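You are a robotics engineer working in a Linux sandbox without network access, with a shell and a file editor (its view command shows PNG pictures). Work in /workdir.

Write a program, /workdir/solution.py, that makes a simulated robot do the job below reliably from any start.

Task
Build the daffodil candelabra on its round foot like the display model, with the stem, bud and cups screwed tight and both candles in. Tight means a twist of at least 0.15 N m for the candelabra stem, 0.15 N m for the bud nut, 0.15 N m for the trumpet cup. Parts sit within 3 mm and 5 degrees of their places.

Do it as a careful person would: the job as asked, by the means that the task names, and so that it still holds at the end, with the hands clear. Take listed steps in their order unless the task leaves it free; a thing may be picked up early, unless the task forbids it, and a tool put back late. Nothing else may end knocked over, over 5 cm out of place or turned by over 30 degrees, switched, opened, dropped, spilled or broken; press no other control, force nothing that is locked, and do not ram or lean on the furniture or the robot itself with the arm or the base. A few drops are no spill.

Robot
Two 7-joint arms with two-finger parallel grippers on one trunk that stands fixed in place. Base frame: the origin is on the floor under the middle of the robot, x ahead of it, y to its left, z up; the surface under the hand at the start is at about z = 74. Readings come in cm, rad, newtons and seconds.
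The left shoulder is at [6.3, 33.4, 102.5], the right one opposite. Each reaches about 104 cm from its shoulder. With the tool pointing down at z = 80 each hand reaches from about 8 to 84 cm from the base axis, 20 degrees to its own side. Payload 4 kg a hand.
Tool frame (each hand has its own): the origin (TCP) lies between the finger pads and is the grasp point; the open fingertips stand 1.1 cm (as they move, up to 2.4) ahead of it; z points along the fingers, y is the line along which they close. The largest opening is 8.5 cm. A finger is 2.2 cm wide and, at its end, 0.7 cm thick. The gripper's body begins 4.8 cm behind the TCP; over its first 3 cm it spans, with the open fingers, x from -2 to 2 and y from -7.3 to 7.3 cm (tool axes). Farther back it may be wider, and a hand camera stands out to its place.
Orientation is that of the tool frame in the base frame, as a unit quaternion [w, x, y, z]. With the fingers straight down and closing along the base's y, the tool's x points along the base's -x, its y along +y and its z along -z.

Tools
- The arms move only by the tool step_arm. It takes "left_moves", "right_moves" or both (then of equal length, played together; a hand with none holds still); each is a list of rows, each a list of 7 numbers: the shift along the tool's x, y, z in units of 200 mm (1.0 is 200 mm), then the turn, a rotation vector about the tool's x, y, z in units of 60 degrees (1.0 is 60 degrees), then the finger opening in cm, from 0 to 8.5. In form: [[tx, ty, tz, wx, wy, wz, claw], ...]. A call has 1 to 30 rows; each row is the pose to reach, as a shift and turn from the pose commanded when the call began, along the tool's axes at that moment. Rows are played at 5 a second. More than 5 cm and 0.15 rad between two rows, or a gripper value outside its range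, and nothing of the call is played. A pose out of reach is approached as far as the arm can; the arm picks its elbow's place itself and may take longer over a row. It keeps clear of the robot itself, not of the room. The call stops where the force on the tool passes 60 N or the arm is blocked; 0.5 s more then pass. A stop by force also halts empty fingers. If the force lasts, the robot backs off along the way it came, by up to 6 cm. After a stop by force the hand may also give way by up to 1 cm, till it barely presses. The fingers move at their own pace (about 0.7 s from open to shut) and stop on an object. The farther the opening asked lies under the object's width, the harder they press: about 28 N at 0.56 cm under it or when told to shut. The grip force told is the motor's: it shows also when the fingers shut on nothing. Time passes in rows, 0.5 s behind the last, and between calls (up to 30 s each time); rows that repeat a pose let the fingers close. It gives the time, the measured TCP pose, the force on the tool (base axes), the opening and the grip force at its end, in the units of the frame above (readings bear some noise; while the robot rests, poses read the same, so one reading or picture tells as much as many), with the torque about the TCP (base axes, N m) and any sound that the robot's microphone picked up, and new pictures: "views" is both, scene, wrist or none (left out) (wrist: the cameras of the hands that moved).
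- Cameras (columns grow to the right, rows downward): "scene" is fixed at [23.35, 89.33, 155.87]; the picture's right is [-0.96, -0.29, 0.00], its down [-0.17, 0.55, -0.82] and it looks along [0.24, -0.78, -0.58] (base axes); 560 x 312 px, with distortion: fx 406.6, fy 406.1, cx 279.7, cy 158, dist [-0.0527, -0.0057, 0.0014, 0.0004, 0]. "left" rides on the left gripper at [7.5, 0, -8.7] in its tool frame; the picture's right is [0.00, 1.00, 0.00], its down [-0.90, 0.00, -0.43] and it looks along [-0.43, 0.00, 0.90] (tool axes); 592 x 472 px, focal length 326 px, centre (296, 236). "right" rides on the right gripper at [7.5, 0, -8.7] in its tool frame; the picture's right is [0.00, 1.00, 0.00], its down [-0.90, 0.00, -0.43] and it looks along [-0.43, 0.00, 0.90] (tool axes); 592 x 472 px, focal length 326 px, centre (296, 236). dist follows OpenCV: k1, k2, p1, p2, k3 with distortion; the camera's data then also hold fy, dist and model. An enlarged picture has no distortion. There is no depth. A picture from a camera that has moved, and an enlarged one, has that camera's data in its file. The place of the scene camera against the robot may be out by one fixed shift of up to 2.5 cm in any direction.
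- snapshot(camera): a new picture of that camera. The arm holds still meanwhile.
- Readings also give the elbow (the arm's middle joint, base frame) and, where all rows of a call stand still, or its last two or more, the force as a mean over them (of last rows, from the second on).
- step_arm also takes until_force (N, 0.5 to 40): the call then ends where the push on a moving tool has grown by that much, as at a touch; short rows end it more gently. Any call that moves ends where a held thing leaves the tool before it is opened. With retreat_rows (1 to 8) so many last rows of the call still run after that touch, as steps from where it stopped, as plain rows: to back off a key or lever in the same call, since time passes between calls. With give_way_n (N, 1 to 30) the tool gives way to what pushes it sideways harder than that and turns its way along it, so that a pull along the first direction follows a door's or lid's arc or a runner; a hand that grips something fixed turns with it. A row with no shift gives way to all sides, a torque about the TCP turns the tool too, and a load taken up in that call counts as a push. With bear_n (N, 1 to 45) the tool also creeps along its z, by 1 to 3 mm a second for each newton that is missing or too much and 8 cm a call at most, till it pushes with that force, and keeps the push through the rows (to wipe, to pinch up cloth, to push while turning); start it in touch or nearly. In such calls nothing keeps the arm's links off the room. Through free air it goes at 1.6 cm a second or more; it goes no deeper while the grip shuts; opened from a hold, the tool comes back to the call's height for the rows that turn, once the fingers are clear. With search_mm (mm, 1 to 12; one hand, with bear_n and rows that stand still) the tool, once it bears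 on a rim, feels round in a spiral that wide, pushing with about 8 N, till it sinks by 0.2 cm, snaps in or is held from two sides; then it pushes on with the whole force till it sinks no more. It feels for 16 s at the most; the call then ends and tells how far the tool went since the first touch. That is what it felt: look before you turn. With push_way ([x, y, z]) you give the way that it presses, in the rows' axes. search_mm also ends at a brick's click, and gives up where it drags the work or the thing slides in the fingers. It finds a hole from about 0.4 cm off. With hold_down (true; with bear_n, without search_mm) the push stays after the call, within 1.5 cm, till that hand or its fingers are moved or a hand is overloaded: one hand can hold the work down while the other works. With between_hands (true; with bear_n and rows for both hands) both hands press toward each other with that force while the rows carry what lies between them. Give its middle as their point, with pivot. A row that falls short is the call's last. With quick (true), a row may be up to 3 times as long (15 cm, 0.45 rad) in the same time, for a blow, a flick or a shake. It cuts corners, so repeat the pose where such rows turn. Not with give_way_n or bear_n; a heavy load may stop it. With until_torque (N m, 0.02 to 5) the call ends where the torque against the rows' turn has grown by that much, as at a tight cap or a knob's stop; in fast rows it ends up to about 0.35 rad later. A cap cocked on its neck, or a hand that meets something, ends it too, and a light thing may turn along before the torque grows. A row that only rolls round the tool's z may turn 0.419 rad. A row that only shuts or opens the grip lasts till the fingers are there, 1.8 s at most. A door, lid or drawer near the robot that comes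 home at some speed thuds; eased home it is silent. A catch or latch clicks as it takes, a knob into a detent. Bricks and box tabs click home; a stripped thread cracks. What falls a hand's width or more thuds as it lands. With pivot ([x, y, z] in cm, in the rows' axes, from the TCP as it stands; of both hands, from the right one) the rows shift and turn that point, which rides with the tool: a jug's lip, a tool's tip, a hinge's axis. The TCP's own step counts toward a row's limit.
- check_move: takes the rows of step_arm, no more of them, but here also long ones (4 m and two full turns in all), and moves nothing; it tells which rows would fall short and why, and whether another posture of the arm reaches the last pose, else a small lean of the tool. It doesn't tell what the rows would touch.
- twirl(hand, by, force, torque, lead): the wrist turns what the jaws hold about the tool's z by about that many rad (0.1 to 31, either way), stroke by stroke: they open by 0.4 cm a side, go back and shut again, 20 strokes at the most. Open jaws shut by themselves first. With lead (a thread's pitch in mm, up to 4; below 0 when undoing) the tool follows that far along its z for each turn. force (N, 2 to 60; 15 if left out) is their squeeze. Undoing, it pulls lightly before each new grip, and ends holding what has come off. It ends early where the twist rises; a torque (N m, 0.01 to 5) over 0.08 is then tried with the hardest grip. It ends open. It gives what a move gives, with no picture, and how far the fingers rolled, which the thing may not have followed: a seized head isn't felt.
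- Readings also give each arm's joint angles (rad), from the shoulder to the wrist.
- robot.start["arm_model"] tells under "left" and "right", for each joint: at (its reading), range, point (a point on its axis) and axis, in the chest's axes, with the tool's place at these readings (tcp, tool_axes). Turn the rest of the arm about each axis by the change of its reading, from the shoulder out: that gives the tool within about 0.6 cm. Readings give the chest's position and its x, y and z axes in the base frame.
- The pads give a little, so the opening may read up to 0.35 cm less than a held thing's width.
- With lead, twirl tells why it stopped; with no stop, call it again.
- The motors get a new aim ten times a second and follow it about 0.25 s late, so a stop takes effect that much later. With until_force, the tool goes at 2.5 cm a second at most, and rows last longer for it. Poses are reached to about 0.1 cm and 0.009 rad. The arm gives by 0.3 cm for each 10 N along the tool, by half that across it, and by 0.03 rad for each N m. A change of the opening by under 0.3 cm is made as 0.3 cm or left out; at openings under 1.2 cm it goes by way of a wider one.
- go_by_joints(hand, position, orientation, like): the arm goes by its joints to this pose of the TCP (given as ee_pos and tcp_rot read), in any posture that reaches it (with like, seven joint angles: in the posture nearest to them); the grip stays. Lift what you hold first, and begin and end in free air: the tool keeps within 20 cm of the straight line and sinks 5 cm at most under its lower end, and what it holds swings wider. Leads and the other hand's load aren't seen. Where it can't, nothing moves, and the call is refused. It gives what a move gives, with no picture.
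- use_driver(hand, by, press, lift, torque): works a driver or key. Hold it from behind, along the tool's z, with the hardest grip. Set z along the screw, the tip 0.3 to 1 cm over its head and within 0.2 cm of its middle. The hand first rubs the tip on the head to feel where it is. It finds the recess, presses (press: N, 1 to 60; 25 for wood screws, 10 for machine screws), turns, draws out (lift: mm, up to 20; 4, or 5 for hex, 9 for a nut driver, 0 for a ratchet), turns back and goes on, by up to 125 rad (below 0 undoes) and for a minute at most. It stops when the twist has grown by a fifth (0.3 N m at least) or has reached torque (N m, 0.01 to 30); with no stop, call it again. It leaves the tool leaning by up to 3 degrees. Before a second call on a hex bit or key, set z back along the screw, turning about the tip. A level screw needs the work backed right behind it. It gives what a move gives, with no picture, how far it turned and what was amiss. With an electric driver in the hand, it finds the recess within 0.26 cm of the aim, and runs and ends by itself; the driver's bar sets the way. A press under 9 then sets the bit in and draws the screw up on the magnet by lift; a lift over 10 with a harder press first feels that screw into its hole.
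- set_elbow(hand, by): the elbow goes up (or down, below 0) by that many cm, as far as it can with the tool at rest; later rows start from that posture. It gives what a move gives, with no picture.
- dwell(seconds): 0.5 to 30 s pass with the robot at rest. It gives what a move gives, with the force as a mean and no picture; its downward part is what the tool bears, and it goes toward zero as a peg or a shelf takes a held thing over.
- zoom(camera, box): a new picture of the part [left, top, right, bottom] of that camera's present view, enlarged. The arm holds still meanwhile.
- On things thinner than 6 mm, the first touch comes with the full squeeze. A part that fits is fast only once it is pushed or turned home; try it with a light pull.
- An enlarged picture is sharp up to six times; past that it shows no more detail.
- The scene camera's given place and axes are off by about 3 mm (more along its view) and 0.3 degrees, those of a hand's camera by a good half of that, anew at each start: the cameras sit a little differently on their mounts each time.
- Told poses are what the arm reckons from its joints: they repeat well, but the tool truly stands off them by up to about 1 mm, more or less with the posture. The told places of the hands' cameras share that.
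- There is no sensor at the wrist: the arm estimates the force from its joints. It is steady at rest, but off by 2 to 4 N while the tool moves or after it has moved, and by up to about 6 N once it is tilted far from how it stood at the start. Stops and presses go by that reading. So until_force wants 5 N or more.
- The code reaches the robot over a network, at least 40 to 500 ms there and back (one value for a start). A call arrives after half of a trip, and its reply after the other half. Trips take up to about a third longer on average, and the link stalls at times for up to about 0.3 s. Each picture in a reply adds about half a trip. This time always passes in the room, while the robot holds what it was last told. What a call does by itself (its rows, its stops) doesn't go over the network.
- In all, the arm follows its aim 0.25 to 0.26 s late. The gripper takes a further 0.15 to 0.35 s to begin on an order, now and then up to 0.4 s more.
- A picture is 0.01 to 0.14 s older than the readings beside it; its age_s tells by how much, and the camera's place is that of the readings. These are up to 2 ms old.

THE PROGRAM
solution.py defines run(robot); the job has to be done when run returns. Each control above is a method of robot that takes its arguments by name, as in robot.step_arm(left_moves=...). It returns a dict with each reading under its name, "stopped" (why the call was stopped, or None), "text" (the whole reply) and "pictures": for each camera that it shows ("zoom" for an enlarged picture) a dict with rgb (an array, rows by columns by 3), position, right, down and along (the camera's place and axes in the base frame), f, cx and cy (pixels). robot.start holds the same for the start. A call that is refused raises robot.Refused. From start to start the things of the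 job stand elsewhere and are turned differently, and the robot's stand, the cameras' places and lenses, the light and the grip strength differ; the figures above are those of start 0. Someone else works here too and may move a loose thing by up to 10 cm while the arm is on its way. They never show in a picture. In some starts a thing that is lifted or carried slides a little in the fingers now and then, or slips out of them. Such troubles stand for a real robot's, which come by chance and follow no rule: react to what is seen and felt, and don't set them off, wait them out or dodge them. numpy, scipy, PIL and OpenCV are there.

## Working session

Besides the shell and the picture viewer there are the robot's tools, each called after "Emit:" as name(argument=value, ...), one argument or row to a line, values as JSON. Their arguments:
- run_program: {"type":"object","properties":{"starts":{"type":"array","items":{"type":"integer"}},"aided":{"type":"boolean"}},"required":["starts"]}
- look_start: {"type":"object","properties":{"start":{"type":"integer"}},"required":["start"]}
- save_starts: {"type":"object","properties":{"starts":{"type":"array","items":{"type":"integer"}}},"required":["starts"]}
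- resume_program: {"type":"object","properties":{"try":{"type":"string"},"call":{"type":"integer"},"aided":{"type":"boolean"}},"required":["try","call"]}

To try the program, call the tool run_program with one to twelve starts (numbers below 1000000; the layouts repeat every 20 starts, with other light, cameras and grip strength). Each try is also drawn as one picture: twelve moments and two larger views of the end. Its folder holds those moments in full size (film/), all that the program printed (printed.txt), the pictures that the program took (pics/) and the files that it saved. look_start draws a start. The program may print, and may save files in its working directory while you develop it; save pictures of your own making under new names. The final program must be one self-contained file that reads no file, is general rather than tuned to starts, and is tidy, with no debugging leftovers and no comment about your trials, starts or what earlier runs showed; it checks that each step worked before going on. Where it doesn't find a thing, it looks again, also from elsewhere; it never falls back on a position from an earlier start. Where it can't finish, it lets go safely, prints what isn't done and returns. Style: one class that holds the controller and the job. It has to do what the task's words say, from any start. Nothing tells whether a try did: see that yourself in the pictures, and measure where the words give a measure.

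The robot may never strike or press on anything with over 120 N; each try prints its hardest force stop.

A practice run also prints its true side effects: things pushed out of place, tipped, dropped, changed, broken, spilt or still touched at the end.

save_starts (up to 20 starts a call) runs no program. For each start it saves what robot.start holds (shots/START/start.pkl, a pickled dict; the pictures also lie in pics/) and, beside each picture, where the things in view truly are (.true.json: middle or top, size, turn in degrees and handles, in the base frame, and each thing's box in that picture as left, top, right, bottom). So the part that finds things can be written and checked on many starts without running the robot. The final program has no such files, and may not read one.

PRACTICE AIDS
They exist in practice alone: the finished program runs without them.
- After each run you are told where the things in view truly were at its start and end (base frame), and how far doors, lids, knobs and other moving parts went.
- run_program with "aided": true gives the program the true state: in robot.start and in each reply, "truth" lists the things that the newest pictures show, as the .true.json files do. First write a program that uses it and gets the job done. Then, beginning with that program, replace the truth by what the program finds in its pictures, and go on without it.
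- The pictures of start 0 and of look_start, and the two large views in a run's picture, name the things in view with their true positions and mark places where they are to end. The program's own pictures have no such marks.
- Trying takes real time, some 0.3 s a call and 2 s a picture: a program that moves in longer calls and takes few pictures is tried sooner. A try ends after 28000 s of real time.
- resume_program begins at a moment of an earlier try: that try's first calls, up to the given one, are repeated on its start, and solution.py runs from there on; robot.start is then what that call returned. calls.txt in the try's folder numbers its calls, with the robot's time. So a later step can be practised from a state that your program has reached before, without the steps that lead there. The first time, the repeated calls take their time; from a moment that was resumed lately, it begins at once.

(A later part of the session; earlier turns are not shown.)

```bash
cd /workdir && cat src/10_geometry.py src/20_parts.py
```

```text
"""Build the daffodil candelabra on its foot. Lengths in cm, angles in rad."""
from contextlib import suppress
from copy import copy
from itertools import islice, product
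from types import SimpleNamespace

import cv2
import numpy as np
from numpy.linalg import inv as inverse
from scipy.spatial import KDTree
from scipy.spatial.transform import Rotation

TABLE = 74.0
HANDS = ("left", "right")
SIDE = {"left": 1, "right": -1}
OTHER = {"left": "right", "right": "left"}
UP = np.array([0.0, 0.0, 1.0])
FINGERS_DOWN = np.diag([-1.0, 1.0, -1.0])
WIDE_OPEN = 8.5


# ---------------------------------------------------------------- poses

def unit(v):
    return v / np.maximum(np.linalg.norm(v, axis=-1, keepdims=True), 1e-9)


def wrap(angle, period=2 * np.pi):
    return (angle + period / 2) % period - period / 2


def level(angle):
    return np.array([np.cos(angle), np.sin(angle), 0.0])


def bearing(v):
    return float(np.arctan2(v[1], v[0]))


def turn(rotvec):
    return cv2.Rodrigues(np.array(rotvec, float))[0]


def rotvec_of(axes):
    return Rotation.from_matrix(axes).as_rotvec()


def pose(position=(0, 0, 0), axes=None):
    out = np.eye(4)
    out[:3, 3] = position
    if axes is not None:
        out[:3, :3] = axes
    return out


def upright(position, yaw=0.0):
    return pose(position, turn(yaw * UP))


def place(frame, points):
    return np.asarray(points, float) @ frame[:3, :3].T + frame[:3, 3]


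def shifted(frame, shift):
    return pose(frame[:3, 3] + shift, frame[:3, :3])


def swing(a, b):
    """The shortest rotation vector that takes direction a to direction b."""
    axis = np.cross(a, b)
    return unit(axis) * np.arctan2(np.linalg.norm(axis), a @ b)


def between(start, goal, stride):
    """Poses on the straight way to a goal, near enough to each other to be rows."""
    shift, rotvec = goal[:3, 3] - start[:3, 3], rotvec_of(goal[:3, :3] @ start[:3, :3].T)
    count = int(max(np.linalg.norm(shift) / stride, np.linalg.norm(rotvec) / 0.14)) + 1
    return [pose(start[:3, 3] + share * shift, turn(share * rotvec) @ start[:3, :3])
            for share in np.arange(1, count + 1) / count]


def tilt_of(frame):
    return float(np.arccos(np.clip(frame[2, 2], -1, 1)))


def tool_pose(position, yaw, lean=(0, 0, 0)):
    """Fingers down, turned by yaw, then leaned by a level rotation vector."""
    return pose(position, turn(lean) @ turn(yaw * UP) @ FINGERS_DOWN)


def yaw_and_lean(tool):
    lean = swing(-UP, tool[:3, 2])
    return bearing(turn(-lean) @ -tool[:3, 0]), lean


# ---------------------------------------------------------------- the arms

WRIST_LENGTH = 31.0
ARM_REACH = 72.0
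BEHIND_FINGERS = [2, 3, 6, 7, 8, 9, 10, 11, 12, 13]  # rows of hand_boxes


def arm_chain(start, hand):
    model = start["arm_model"][hand]
    chest = pose(start["chest position"], np.array(start["chest axes"]).T)
    return SimpleNamespace(
        side=SIDE[hand], at=np.array(model["at"]), limits=np.array(model["range"]),
        points=place(chest, model["point"]), axes=unit(np.array(model["axis"]) @ chest[:3, :3].T),
        tool=chest @ pose(model["tcp"], np.array(model["tool_axes"]).T))


def forward(chain, joints):
    """The tool's pose and each joint's point and axis."""
    axes, shift, points, ways = np.eye(3), np.zeros(3), [], []
    for point, axis, angle in zip(chain.points, chain.axes, joints - chain.at):
        points.append(axes @ point + shift)
        ways.append(axes @ axis)
        axes = axes @ turn(axis * angle)
        shift = points[-1] - axes @ point
    return pose(shift, axes) @ chain.tool, np.array(points), np.array(ways)


def to_wrist(chain, tool):
    """From the shoulder to the wrist's middle."""
    return tool[:3, 3] - WRIST_LENGTH * tool[:3, 2] - chain.points[1]


def wrist_roll(chain, tool):
    """Roughly the last joint's angle with the elbow up; clockwise from above is positive."""
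    return wrap(bearing(to_wrist(chain, tool)) + np.pi - yaw_and_lean(tool)[0])


def elbow_up_joints(chain, tool):
    """Joint angles that reach a pose with the elbow up and room to spare, or None."""
    wrist = to_wrist(chain, tool)
    if not 30 < np.linalg.norm(wrist) < ARM_REACH:
        return None
    joints = np.array([-chain.side * bearing(wrist), 0.6, 0, 1.3, 0, 1.2,
                       chain.side * wrist_roll(chain, tool)])
    free = [0, 1, 3, 4, 5, 6]
    for _ in range(20):
        now, points, ways = forward(chain, joints)
        error = np.r_[(tool[:3, 3] - now[:3, 3]) / 30, rotvec_of(tool[:3, :3] @ now[:3, :3].T)]
        if np.linalg.norm(error) < 5e-3:
            joints = wrap(joints)
            inside = np.all((joints > chain.limits[:, 0] + 0.15) & (joints < chain.limits[:, 1] - 0.15))
            return joints if inside and joints[5] > 0.3 else None
        jacobian = np.c_[np.cross(ways, now[:3, 3] - points) / 30, ways].T[:, free]
        step = np.linalg.solve(jacobian.T @ jacobian + 1e-3 * np.eye(6), jacobian.T @ error)
        joints[free] += step * min(1, 0.6 / np.abs(step).max())
    return None


def fingertip(opening):
    """How far the fingertips stand ahead of the TCP."""
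    return 2.43 - 5.7 * (1 - np.sqrt(1 - ((opening / 2 - 0.55) / 5.7) ** 2))


def hand_boxes(opening):
    """The hand in the tool frame, as rows of low corner, high corner and rounding."""
    half, tip = opening / 2, fingertip(opening)
    finger = np.array([[-1.1, half, tip - 3.75, 1.1, half + 0.7, tip, 0],
                       [-1.1, half + 0.6, tip - 3.75, 1.1, half + 1.3, tip - 0.6, 0],
                       [-1.5, half, tip - 5.2, 1.5, half + 3.6, tip - 3.75, 0],
                       [-1.9, 0.6 * half, tip - 6.8, 1.9, 5.3 + 0.52 * half, tip - 5.2, 0]])
    mirrored = finger[:, [0, 4, 2, 3, 1, 5, 6]] * [1, -1, 1, 1, -1, 1, 1]
    spread = 6.4 + 0.12 * opening
    body = [[-2.0, -spread, -9.5, 2.0, spread, -4.7, 0],
            [0, 0, -22, 0, 0, -11.5, 3.9],
            [0, 0, -33, 0, 0, -26, 5.0],
            [3.7, -1.6, -11.8, 9.9, 1.6, -7.9, 0],
            [3.5, -4.7, -16, 8.0, 4.7, -13.4, 0],
            [-5.5, -1.7, -12, -3.5, 1.7, -7.9, 0]]
    return np.vstack([finger, mirrored, body])


def clearance(tool, boxes, points, enough=2.5):
    """The least distance from a hand's boxes to the table and to the points, as far as it matters."""
    low, high, rounding = (np.float32(part.T[..., None]) for part in (boxes[:, :3], boxes[:, 3:6], boxes[:, 6]))
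    lowest = np.minimum(boxes[:, :3] * tool[2, :3], boxes[:, 3:6] * tool[2, :3]).sum(1) - boxes[:, 6] + tool[2, 3]
    local = np.float32(tool[:3, :3].T @ points.T - (tool[:3, 3] @ tool[:3, :3])[:, None])
    near = np.all((local > (low - rounding).min(1) - enough) & (local < (high + rounding).max(1) + enough), axis=0)
    local = np.compress(near, local, axis=1)[:, None]
    outside = np.maximum(low - local, local - high)
    gaps = np.sqrt(np.sum(np.maximum(outside, 0) ** 2, axis=0)) + np.minimum(outside.max(0), 0) - rounding
    return float(min(lowest.min() - TABLE, gaps.min(initial=enough)))


def box_points(low, high, spacing=1.0):
    """Points on the faces of a box."""
    ticks = [np.linspace(a, b, max(2, int((b - a) / spacing) + 2)) for a, b in zip(low, high)]
    grid = np.stack(np.meshgrid(*ticks, indexing="ij"), -1).reshape(-1, 3)
    return grid[np.any((grid == low) | (grid == high), axis=1)]


def hand_points(opening):
    return np.vstack([box_points(box[:3] - 0.85 * box[6], box[3:6] + 0.85 * box[6], 1.6)
                      for box in hand_boxes(opening)])


# ---------------------------------------------------------------- shapes
# A part's frame lies in the middle of its underside, z up along its axis, x along its length.
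# A shape is made of skins; a skin is a row of rings of points. A ring given twice is a crisp edge.

def turned(outline, at=(0, 0, 0), count=36):
    """A skin from an outline of radius and height that runs from below, round the outside, to the top."""
    angles = np.arange(count) * 2 * np.pi / count
    return np.array([np.c_[radius * np.cos(angles), radius * np.sin(angles), np.zeros(count) + height] + at
                     for radius, height in outline])


def swept(path, section):
    """A skin along a path of x, z, half width and half thickness."""
    path = np.array(path, float)
    along = unit(np.gradient(path[:, :2], axis=0))
    return np.array([[(x - dz * thick * up, wide * aside, z + dx * thick * up) for aside, up in section]
                     for (x, z, wide, thick), (dx, dz) in zip(path, along)])


def block(low, high):
    corners = np.array([[low[0], low[1]], [high[0], low[1]], [high[0], high[1]], [low[0], high[1]]])
    middle = np.tile(corners.mean(0), (4, 1))
    return np.array([np.c_[ring, np.full(4, z)] for ring, z in
                     ((middle, low[2]), (corners, low[2]), (corners, high[2]), (middle, high[2]))])


def both_ends(*skins):
    return [skin * flip for skin in skins for flip in ((1, 1, 1), (-1, -1, 1))]


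def stud(radius, base, top):
    return [(radius, base), (radius, top - 0.6 * radius), (radius - 0.09, top), (0, top)]


def washer(bore, radius, height):
    return turned([(bore, height / 2), (bore, 0), (radius, 0), (radius, height), (bore, height), (bore, height / 2)])


def mesh_of(skins):
    """The faces of the skins, and their edges, each with the normals of the faces at its sides."""
    faces, normals, edges, sides = [], [], [], []
    for rings in skins:
        beside = np.roll(rings, -1, 1)
        normal = unit(np.cross(beside[1:] - rings[:-1], rings[1:] - beside[:-1]))
        faces.append(np.stack([rings[:-1], beside[:-1], beside[1:], rings[1:]], 2).reshape(-1, 4, 3))
        normals.append(normal.reshape(-1, 3))
        edges += [np.stack([rings[1:-1], beside[1:-1]], 2), np.stack([rings[:-1], rings[1:]], 2)]
        sides += [np.stack([normal[:-1], normal[1:]], 2), np.stack([np.roll(normal, 1, 1), normal], 2)]
    edges, sides = (np.vstack([item.reshape(-1, 2, 3) for item in items]) for items in (edges, sides))
    faces = np.vstack(faces)
    centre = (faces.min((0, 1)) + faces.max((0, 1))) / 2
    return SimpleNamespace(faces=faces, normals=np.vstack(normals), edges=edges, sides=sides, centre=centre,
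                           radius=np.linalg.norm(faces - centre, axis=2).max(),
                           sharp=np.sum(sides[:, 0] * sides[:, 1], 1) < 0.75)


def cloud_of(mesh, spacing=0.5):
    """Points all over a mesh."""
    shares = np.linspace(0, 1, 30 if len(mesh.faces) < 500 else 14)
    u, v = (grid.reshape(-1, 1) for grid in np.meshgrid(shares, shares))
    points = (np.c_[(1 - u) * (1 - v), u * (1 - v), u * v, (1 - u) * v] @ mesh.faces).reshape(-1, 3)
    points = points[np.argsort(-np.linalg.norm(points - points.mean(0), axis=1))]
    cells = np.floor(points / spacing) @ (1e6, 1e3, 1)
    return points[np.sort(np.unique(cells, return_index=True)[1])]


def board(*pegs):
    return [block((-11.5, -8.5, 0), (11.5, 8.5, 1.4))] + [
        turned([(radius, 1.4), (radius, top), (0, top)], (x, y, 0), 8) for x, y, radius, top in pegs]


ROUND = [(np.cos(a), np.sin(a)) for a in np.arange(14) * 2 * np.pi / 14]
FLAT = [(1, -1), (1, 1), (-1, 1), (-1, -1)]
ARM_SPAN = 8.0
ARM_TUBE = [(1.41, 0.79), (2.5, 0.52), (3.34, 0.1), (4.27, -0.64), (5.0, -1.08), (5.9, -1.22), (6.8, -1.0),
            (7.43, -0.49), (7.92, 0.39)]
LEAF = [(1.5, 0.83, 0.6), (2.18, 1.26, 0.79), (2.73, 1.69, 0.88), (3.1, 2.22, 0.9), (3.65, 3.11, 0.75),
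        (4.18, 3.61, 0.55), (4.88, 3.89, 0.31), (5.62, 4.0, 0.05)]
LOBES = np.resize([3.12, 3.02, 2.86, 2.64, 2.48, 2.13, 2.48, 2.64, 2.86, 3.02], 60)
LOBE_RISE = np.resize([0.52, 0.57, 0.56, 0.56, 0.48, 0.4, 0.48, 0.56, 0.56, 0.57], 60)

SKINS = {
    "foot": [turned([(0, 0), (5.52, 0), (5.52, 0.38), (4.99, 0.87), (4.99, 0.87), (2.5, 1.55), (1.6, 2.37),
                     (1.6, 2.37)] + stud(0.39, 2.37, 4.7), count=48)],
    "collar": [washer(0.43, 1.475, 1.37), *both_ends(swept([(*spot, 0.05) for spot in LEAF], FLAT))],
    "stem": [turned([(0, 0), (1.14, 0), (1.14, 1.25), (0.94, 1.7), (0.94, 3.65), (1.26, 4.4), (0.94, 5.2),
                     (0.95, 8.1), (1.155, 8.5)] + stud(0.39, 8.5, 10.8))],
    "arm": [washer(0.42, 1.225, 1.44), *both_ends(
        swept([(x, z, 0.47, 0.47) for x, z in ARM_TUBE], ROUND),
        turned([(0, 0.4), (0.45, 0.4), (1.1, 1.52), (1.1, 2.1)] + stud(0.295, 2.1, 3.4), (ARM_SPAN, 0, 0), 24))],
    "bud": [turned([(0, 0), (1.145, 0), (1.145, 1.17), (1.145, 1.17), (1.325, 2.0), (0.905, 3.35), (0.09, 4.2),
                    (0, 4.2)])],
    "petals": [washer(0.335, 1.395, 0.42),
               turned([(1.3, 0.07), (LOBES, LOBE_RISE - 0.1), (LOBES, LOBE_RISE), (1.3, 0.27)], count=60)],
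    "cup": [turned([(0, 0), (1.24, 0), (1.24, 1.0), (1.46, 1.4), (1.45, 3.2), (np.resize([1.945, 1.78], 24), 3.8),
                    (np.resize([1.675, 1.535], 24), 3.8), (1.08, 3.3), (1.08, 3.3), (1.08, 1.3), (0, 1.3)], count=24)],
    "candle": [turned([(0, 0), (1.04, 0), (1.04, 8.72), (0.3, 10.0), (0.07, 10.0), (0.07, 10.7), (0, 10.7)])],
    "board": board(),
    "stem board": board((0, 4.5, 0.9, 3.7), (-7.5, -5, 0.35, 2.3), (3.5, -5, 0.35, 2.7)),
    "petal board": board((-7, -4.5, 0.9, 2.6), (2.5, -4.5, 0.9, 2.6), *[(x, 4.5, 0.25, 2.2) for x in (-7, 0, 7)]),
    "candle block": [block((-6, -2.75, 0), (6, 2.75, 2.6))],
    "riser": [block((-13, -6.5, 0), (13, 6.5, 5))],
    "model": [turned([(5.6, 5), (5.6, 5.4), (2.5, 6.6)], count=16), block((-5.9, -2.5, 6.4), (5.9, 2.5, 15)),
              block((-11.3, -3.3, 15), (11.3, 3.3, 32))],
}


def shape_of(skins, colour=None, middle=0.0, period=0.0, *rests):
    """middle: the height of a point on the axis; period: the turn after which the shape repeats, 0 if it is
    round; rests: ways to stand or lie, as tilt about x in degrees and lift over the ground."""
    mesh = mesh_of(skins)
    cloud = cloud_of(mesh, 0.5 if np.ptp(mesh.faces) < 20 else 0.9)
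    rims = [np.linspace(a, b, int(np.linalg.norm(b - a) / 0.25)) for a, b in mesh.edges[mesh.sharp]
            if np.linalg.norm(b - a) > 5 and 1 < a[2] == b[2] <= 5]
    return SimpleNamespace(mesh=mesh, cloud=cloud, solid=np.vstack([cloud, *rims]), colour=colour, period=period,
                           size=np.linalg.norm(cloud - middle * UP, axis=1).max(), middle=middle * UP, rests=rests)


# Colours are ranges of log(red / green) and log(blue / green), with the table's as zero.
GREEN, YELLOW, LILAC = ((-0.5, -0.7), (-0.1, -0.12)), ((0, -3), (0.7, -0.42)), ((-0.02, 0.1), (0.2, 0.4))
WHITE, BRASS = ((-0.2, -0.03), (0.02, 0.16)), ((0.02, -0.65), (0.45, -0.04))
WOOD, RED, MIXED = ((0.11, -0.3), (0.35, -0.06)), ((0.45, -0.1), (2, 0.5)), ((-9, -9), (9, 9))
SHAPES = {kind: shape_of(SKINS[kind], *looks) for kind, looks in {
    "foot": (BRASS, 1.5, 0, (0, 0)),
    "collar": (GREEN, 0.7, np.pi, (0, 0), (90, 0), (113, 0)),
    "stem": (BRASS, 5.0, 0, (0, 0), (91, 0)),
    "arm": (BRASS, 0.7, np.pi, (0, 0.6), (90, 0)),
    "bud": (GREEN, 2.0, 0, (0, 0), (85, 0), (107, 0)),
    "petals": (WHITE, 0.3, np.pi / 3, (0, 1.2), (0, 0), (180, 0)),
    "cup": (YELLOW, 2.0, np.pi / 6, (0, 0), (80, 0), (180, 0)),
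    "candle": (LILAC, 5.0, 0, (0, 0.6), (90, 0)),
    "board": (WOOD, 1.4, np.pi, (0, 0)),
    "stem board": (),
    "petal board": (),
    "candle block": (WOOD, 2.6, np.pi, (0, 0)),
    "riser": (RED, 5.0, np.pi, (0, 0)),
    "model": (),
}.items()}
BOARDS = {"stem board": {"arm": (0, 4.5), "stem": (-7.5, -5)},
          "petal board": {"petals 1": (-7, -4.5), "petals 2": (2.5, -4.5)}}
BOARD_SIZE = (11.5, 8.5, 1.4)


def kind_of(name):
    return name.rstrip(" 12")


def shape_named(name):
    return SHAPES[kind_of(name)]


def pad_skins():
    """The rubber pads and the plates behind them, in the tool frame, with the fingers wide open."""
    arc = np.radians([0, 22, 45, 68, 90])
    side = np.vstack([(1.1, -2.6), np.c_[0.62 + 0.48 * np.cos(arc), 0.68 + 0.48 * np.sin(arc)]])
    rim = np.vstack([side * (-1, 1), side[::-1]])
    middle = np.tile(rim.mean(0), (len(rim), 1))
    return both_ends(*[np.array([np.insert(ring, 1, y, axis=1) for ring, y in
                                 ((middle, inner), (rim, inner), (rim, outer), (middle, outer))])
                       for inner, outer in ((4.295, 4.45), (4.45, 4.96))])


def hand_mesh(opening):
    return mesh_of([block(box[:3] - 0.05, box[3:6] + 0.05) for box in hand_boxes(opening)[:8]])


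# ---------------------------------------------------------------- grips and steps

def grip(point, width, bite, yaws=None, skews=(0,), slope=0, tilt=0, cost=0.0):
    """Where the fingers meet a part and how far their tips go past that point. In degrees: yaws, the hand's turns
    about the part's axis, None for any; slope, how far the pinched faces are turned about the part's y; tilt, the
    least tilt of the part at which the grip is of use."""
    return SimpleNamespace(point=np.array(point, float), width=width, bite=bite, yaws=yaws, skews=skews,
                           slope=np.radians(slope), tilt=np.radians(tilt), cost=cost)


GRIPS = {
    "foot": [grip((0, 0, 3.7), 0.8, 1.0)],
    "collar": [grip((0, 0, 0.85), 3.0, 0.6, (0, 180), (0, 15, -15, 30, -30, 42, -42)),
               *[grip((end * 3.2, 0, 2.4), 0.55, 0.6, (90, 270), slope=end * 33, tilt=35, cost=6) for end in (1, -1)],
               *[grip((end * 3.1, 0, 2.3), 1.8, 0.6, (0, 180), cost=14) for end in (1, -1)]],
    "stem": [grip((0, 0, 8.2), 2.3, 1.4), grip((0, 0, 4.4), 2.5, 1.0, tilt=35, cost=10),
             grip((0, 0, 0.7), 2.3, 1.0, tilt=35, cost=14)],
    "arm": [grip((0, 0, 0.8), 2.5, 0.8, (0, 180), (0, 15, -15)),
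            *[grip((end * ARM_SPAN, 0, 1.8), 2.2, 0.7, (90, 270), tilt=35, cost=6) for end in (1, -1)]],
    "bud": [grip((0, 0, 2.0), 2.6, 1.0), grip((0, 0, 2.1), 4.1, 0.8, (90, 270), slope=90, tilt=35, cost=4)],
    "petals": [grip((0, 0, 0.4), 5.4, 0.8, range(0, 360, 60)),
               grip((0, 0, 0.76), 5.4, 0.1, range(0, 360, 60), tilt=170, cost=-4),
               grip((0, 0, 0.5), 6.2, 0.35, range(30, 390, 60), cost=28)],
    "cup": [grip((0, 0, 2.8), 3.3, 1.0)],
    "candle": [grip((0, 0, 7.8), 2.1, 1.4), grip((0, 0, 5.0), 2.1, 1.0, tilt=35, cost=10),
               grip((0, 0, 1.5), 2.1, 1.0, tilt=35, cost=14)],
}


def step_of(base, at, tip, drop=0.0, turns=0, play=None):
    """A part's seat on its base; how far the stud's tip or the cup's rim lies above the seat; how far above it
    the part comes to rest on its thread; the turns from there to the seat; and how far it may be out of line."""
    return SimpleNamespace(base=base, at=np.array(at, float), tip=tip, drop=drop, turns=turns, play=play)


STEPS = {
    "collar": step_of("foot", (0, 0, 2.4), 2.3, play=0.17),
    "stem": step_of("foot", (0, 0, 3.8), 0.9, 0.38, 3),
    "arm": step_of("stem", (0, 0, 8.5), 2.3, play=0.045),
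    "bud": step_of("stem", (0, 0, 10.0), 0.8, 0.6, 6),
    "petals 1": step_of("arm", (ARM_SPAN, 0, 2.1), 1.3, play=0.07),
    "cup 1": step_of("arm", (ARM_SPAN, 0, 2.5), 0.9, 0.3, 3),
    "petals 2": step_of("arm", (-ARM_SPAN, 0, 2.1), 1.3, play=0.07),
    "cup 2": step_of("arm", (-ARM_SPAN, 0, 2.5), 0.9, 0.3, 3),
    "candle 1": step_of("cup 1", (0, 0, 1.3), 2.5),
    "candle 2": step_of("cup 2", (0, 0, 1.3), 2.5),
}
```

```bash
cd /workdir && cat src/30_vision.py
```

```text
# ---------------------------------------------------------------- matching shapes to pictures

def view_of(rgb, f, centre, frame, cover=(), tint=(0.08, -0.12)):
    """A picture with its camera, made ready for matching. cover: meshes with poses that hide things in it."""
    lab = cv2.cvtColor(rgb.astype(np.float32) / 255, cv2.COLOR_RGB2Lab) * np.float32([1, 1.4, 1.4])
    lab = cv2.GaussianBlur(lab, (0, 0), 1.0)
    grain = np.median(np.linalg.norm(lab[:, 2:] - lab[:, :-2], axis=2))
    logs = np.log(cv2.GaussianBlur(rgb.astype(np.float32), (0, 0), 0.8) + 6)
    return SimpleNamespace(rgb=rgb, lab=lab, grain=grain + 0.4, chroma=logs[..., ::2] - logs[..., 1:2],
                           tint=np.array(tint), f=f, centre=np.array(centre) - 0.5, frame=frame, cover=list(cover))


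def project(view, points):
    local = (points - view.frame[:3, 3]) @ view.frame[:3, :3]
    return view.centre + view.f * local[..., :2] / np.maximum(local[..., 2:], 1.0)


def in_picture(view, pixels, margin=3):
    return np.all((pixels > margin) & (pixels < np.array(view.rgb.shape[1::-1]) - 1 - margin), axis=-1)


def hidden(view, points, mesh, frame):
    """Which of the points a mesh hides from the camera."""
    eye = place(inverse(frame), view.frame[:3, 3])
    height = np.sum((eye - mesh.faces.mean(1)) * mesh.normals, 1)
    front = height > 0
    corners, pixels = project(view, place(frame, mesh.faces[front])), project(view, points)
    low, high = corners.min(1), corners.max(1)
    point, face = np.nonzero((pixels[:, None, 0] >= low[:, 0]) & (pixels[:, None, 0] <= high[:, 0])
                             & (pixels[:, None, 1] >= low[:, 1]) & (pixels[:, None, 1] <= high[:, 1]))
    spokes = corners[face] - pixels[point, None]
    onward = np.roll(spokes, -1, 1)
    inside = np.all(spokes[..., 0] * onward[..., 1] - spokes[..., 1] * onward[..., 0] <= 1e-6, axis=1)
    rays = eye - place(inverse(frame), points[point])
    reach = height[front][face] / np.maximum(np.sum(rays * mesh.normals[front][face], 1), 1e-9)
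    before = (1 - reach) * np.linalg.norm(rays, axis=1) > 0.15
    return np.isin(np.arange(len(points)), point[inside & before])


def outline(view, mesh, frame, count=None):
    """Points on the edges that a shape shows to a camera, and the edges' normals in the picture."""
    eye = place(inverse(frame), view.frame[:3, 3])
    facing = np.einsum("ijk,ik->ij", mesh.sides, eye - mesh.edges.mean(1)) > 0
    edges = place(frame, mesh.edges[(facing[:, 0] != facing[:, 1]) | (mesh.sharp & facing[:, 0])])
    runs = np.diff(project(view, edges), axis=1)[:, 0]
    lengths = np.minimum(np.linalg.norm(runs, axis=1), 1500)
    ends = np.cumsum(lengths)
    spacing = ends[-1] / count if count else 5.0
    marks = np.arange(spacing / 2, ends[-1], spacing)
    edge = np.searchsorted(ends, marks)
    shares = ((ends[edge] - marks) / lengths[edge])[:, None]
    points = edges[edge, 0] * shares + edges[edge, 1] * (1 - shares)
    seen = ~hidden(view, points, mesh, frame)
    return points[seen], unit(runs[edge[seen], ::-1] * (1, -1))


def uncovered(view, points, cover):
    seen = in_picture(view, project(view, points))
    rays = unit(points - view.frame[:3, 3])
    for mesh, frame in [*cover, *view.cover]:
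        toward = place(frame, mesh.centre) - view.frame[:3, 3]
        doubtful = seen & (toward @ toward - (rays @ toward) ** 2 < mesh.radius ** 2)
        if doubtful.any():
            seen[doubtful] = ~hidden(view, points[doubtful], mesh, frame)
    return seen


def edge_strength(view, slope):
    return (slope ** 2 / (slope ** 2 + (2.5 * view.grain) ** 2)) ** 1.5


def edges_across(view, pixels, normals, reach):
    """Where and how strongly the picture has edges along each normal."""
    steps = np.arange(-reach - 2, reach + 3, dtype=float)
    along = normals[:, ::-1] * (1, -1)
    strips = 0
    for aside in (-2, 0, 2):
        spots = ((pixels + aside * along)[:, None] + steps[:, None] * normals[:, None]).astype(np.float32)
        strips = strips + cv2.remap(view.lab, spots, None, cv2.INTER_LINEAR, borderMode=cv2.BORDER_REPLICATE) / 3
    slope = np.linalg.norm(strips[:, 2:] - strips[:, :-2], axis=2)
    left, mid, right = slope[:, :-2], slope[:, 1:-1], slope[:, 2:]
    offsets = steps[2:-2] + np.clip((right - left) / np.maximum(2 * (2 * mid - left - right), 1e-6), -0.5, 0.5)
    return offsets, np.where((mid >= left) & (mid > right), edge_strength(view, mid), 0)


def fit(views, mesh, frame, spread, pivot=(0, 0, 0), cover=(), near=None, reach=0.3, axes=None):
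    """Move a shape till its edges lie on those in the pictures. Gives its pose and the share of edges found.

    spread is how far the pose may be out: shifts of the pivot along, and turns about, the axes.
    With near, only edges that near to the pivot count."""
    axes = np.eye(3) if axes is None else axes
    origin, change, first = place(frame, pivot), np.zeros(6), frame
    firmness = np.diag(1 / np.maximum(spread, 1e-5) ** 2)
    scales = [view.f / np.linalg.norm(origin - view.frame[:3, 3]) for view in views]
    support = 0.0
    for width in (reach, reach / 2, reach / 4, 0.0):
        span = int(max(width * max(scales), 4))
        found = []
        for view in views:
            if not in_picture(view, project(view, place(frame, mesh.centre)), -view.f * mesh.radius / 15):
                continue
            points, normals = outline(view, mesh, frame)
            seen = uncovered(view, points, cover)
            if near:
                seen &= np.linalg.norm(points - place(frame, pivot), axis=1) < near
            points, normals = points[seen], normals[seen]
            if len(points) < 8:
                continue
            pixels = project(view, points)
            motions = [np.broadcast_to(axis, points.shape) for axis in axes.T]
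            motions += [np.cross(axis, points - place(frame, pivot)) for axis in axes.T]
            slopes = np.stack([np.sum((project(view, points + 1e-3 * motion) - pixels) * normals, 1) * 1e3
                               for motion in motions], 1)
            found.append((slopes, *edges_across(view, pixels, normals, span)))
        if not found:
            return frame, 0.0
        slopes, offsets, strength = (np.vstack(items) for items in zip(*found))
        step = np.zeros(6)
        for blur in np.geomspace(max(span / 2.5, 1.2), max(span / 6, 1.0), 8):
            misses = offsets - (slopes @ step)[:, None]
            votes = strength * np.exp(-0.5 * (misses / blur) ** 2)
            weights = votes / (votes.sum(1, keepdims=True) + 0.25) / (12 * blur ** 2)
            step += np.linalg.solve((slopes.T * weights.sum(1)) @ slopes + firmness,
                                    slopes.T @ np.sum(weights * misses, 1) - firmness @ (change + step))
        change += step
        rotation = turn(axes @ change[3:]) @ first[:3, :3]
        frame = pose(origin + axes @ change[:3] - rotation @ pivot, rotation)
        tolerance = max(1.2, 0.03 * max(scales))
        support = np.mean(np.max(strength * np.exp(-0.5 * (misses / tolerance) ** 2), axis=1))
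    return frame, float(support)


# ---------------------------------------------------------------- searching for shapes

def clues(view, colour, blur, cover):
    """Four maps: edges (two, by their doubled angle), where the colour is, and what is in sight."""
    across, down = (cv2.Sobel(view.lab, -1, dx, 1 - dx, ksize=1) for dx in (1, 0))
    field = np.sum((across + 1j * down) ** 2, axis=2)
    slope, way = np.sqrt(np.abs(field)), np.exp(0.5j * np.angle(field))
    grid, step = np.dstack(np.indices(slope.shape, np.float32)[::-1]), np.dstack([way.real, way.imag])
    ridge = np.all([slope >= cv2.remap(slope, grid + sign * step, None, cv2.INTER_LINEAR) for sign in (1, -1)], 0)
    field = way ** 2 * ridge * edge_strength(view, slope)
    edges = cv2.GaussianBlur(np.dstack([field.real, field.imag]), (0, 0), blur) * blur * 2.5
    edges /= np.maximum(np.linalg.norm(edges, axis=2, keepdims=True), 1)
    coloured = np.all((view.chroma > view.tint + colour[0]) & (view.chroma < view.tint + colour[1]), axis=2)
    sight = np.ones(slope.shape, np.uint8)
    for mesh, frame in [*cover, *view.cover]:
        for face in project(view, place(frame, mesh.faces)):
            cv2.fillConvexPoly(sight, face.astype(np.int32), 0)
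    return (np.dstack([edges, coloured, sight]) * sight[..., None]).astype(np.float32)


def read_off(view, maps, points, shifts):
    """The maps' values at the points, for each shift of them."""
    axes = view.frame[:3, :3]
    x, y, z = (np.add.outer(np.float32(shifts @ axis), np.float32((points - view.frame[:3, 3]) @ axis))
               for axis in axes.T)
    scale = np.float32(view.f) / np.maximum(z, 1)
    column, row = np.float32(view.centre)
    return cv2.remap(maps, x * scale + column, y * scale + row, cv2.INTER_NEAREST)


def rests_of(shape, step):
    """For each way to rest: the height of the middle over the ground, and the axes at each yaw."""
    rests = []
    for tilt, lift in shape.rests:
        axes = turn([np.radians(tilt), 0, 0])
        period = shape.period if tilt % 180 == 0 else 2 * np.pi
        yaws = np.linspace(-period / 2, period / 2, int(period * shape.size / (1.6 * step)) + 1, endpoint=False)
        rests.append((lift - np.min((shape.cloud - shape.middle) @ axes[2]), [turn(yaw * UP) @ axes for yaw in yaws]))
    return rests


def all_attitudes(shape, step):
    """Axes for every way in which a shape can be turned."""
    spacing = max(2.2 * step / shape.size, 0.2)
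    count = int(4 * np.pi / spacing ** 2)
    rolls = np.linspace(0, shape.period, int(shape.period / spacing) + 1, endpoint=False)
    return [turn(2.4 * k * UP) @ turn([np.arccos(1 - (2 * k + 1) / count), 0, 0]) @ turn(roll * UP)
            for k in range(count) for roll in rolls]


def grid_of(low, high, step):
    ticks = [np.arange(a, b + 1e-6, step) for a, b in zip(low, high)]
    return np.stack(np.meshgrid(*ticks), -1).reshape(-1, 3)


def search(views, shape, spots, rests, step, cover=()):
    """Try a shape at each of the spots in each way to rest. Gives scores with poses, the best first."""
    body = shape.cloud[np.linspace(0, len(shape.cloud) - 1, 25).astype(int)] - shape.middle
    distances = [np.percentile(np.linalg.norm(spots - view.frame[:3, 3], axis=1), 20) for view in views]
    maps = [clues(view, shape.colour, max(0.5 * step * view.f / distance, 1.2), cover)
            for view, distance in zip(views, distances)]
    tiles = np.floor((spots[:, :2] - spots[:, :2].min(0)) / (0.4 * min(distances))) @ (1000, 1)
    found = []
    for (height, turns), tile in product(rests, np.unique(tiles)):
        middles = spots[tiles == tile] + height * UP
        hints = np.array([read_off(view, picture, body @ turns[0].T, middles)[..., 2].mean(1)
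                          for view, picture in zip(views, maps)])
        middles = middles[hints.max(0) > 0.1]
        if not len(middles):
            continue
        centre = middles.mean(0)
        for axes in turns:
            sums = np.zeros((len(middles), 4))
            for view, picture, hint in zip(views, maps, hints.max(1)):
                if hint > 0.03:
                    points, normals = outline(view, shape.mesh, pose(centre - axes @ shape.middle, axes), 70)
                    doubled = (normals @ (1, 1j)) ** 2
                    values = read_off(view, picture, np.vstack([points - centre, body @ axes.T]), middles)
                    weights = np.zeros((len(points) + len(body), 4, 4), np.float32)
                    weights[:len(points), :2, 0] = np.c_[doubled.real, doubled.imag] / len(points)
                    weights[:len(points), 3, 1] = 1 / len(points)
                    weights[len(points):, 2:, 2:] = np.eye(2) / len(body)
                    sums += values.reshape(len(middles), -1) @ weights.reshape(-1, 4)
            edges, rim_seen, coloured, body_seen = sums.T
            scores = edges / (rim_seen + 0.2) + 0.3 * coloured / (body_seen + 0.2)
            for _ in range(2):
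                best = np.argmax(scores)
                found.append((scores[best], pose(middles[best] - axes @ shape.middle, axes)))
                scores[np.linalg.norm(middles - middles[best], axis=1) < 2.5] = -1
    return sorted(found, key=lambda item: -item[0])


def distinct(found, shape, count):
    """The best of the poses that a search gave, without those that are much the same."""
    kept, length = [], min(shape.size, 8) if shape.period > 1.5 else 0
    for score, frame in found[:400]:
        marks = place(frame, shape.middle + [(0, 0, 0), (0, 0, 3), (length, 0, 0)])
        if score > 0.6 * found[0][0] and all(np.linalg.norm(marks - other) > 0.9 for _, _, other in kept):
            kept.append((score, frame, marks))
    return [(score, frame) for score, frame, _ in kept[:count]]
```

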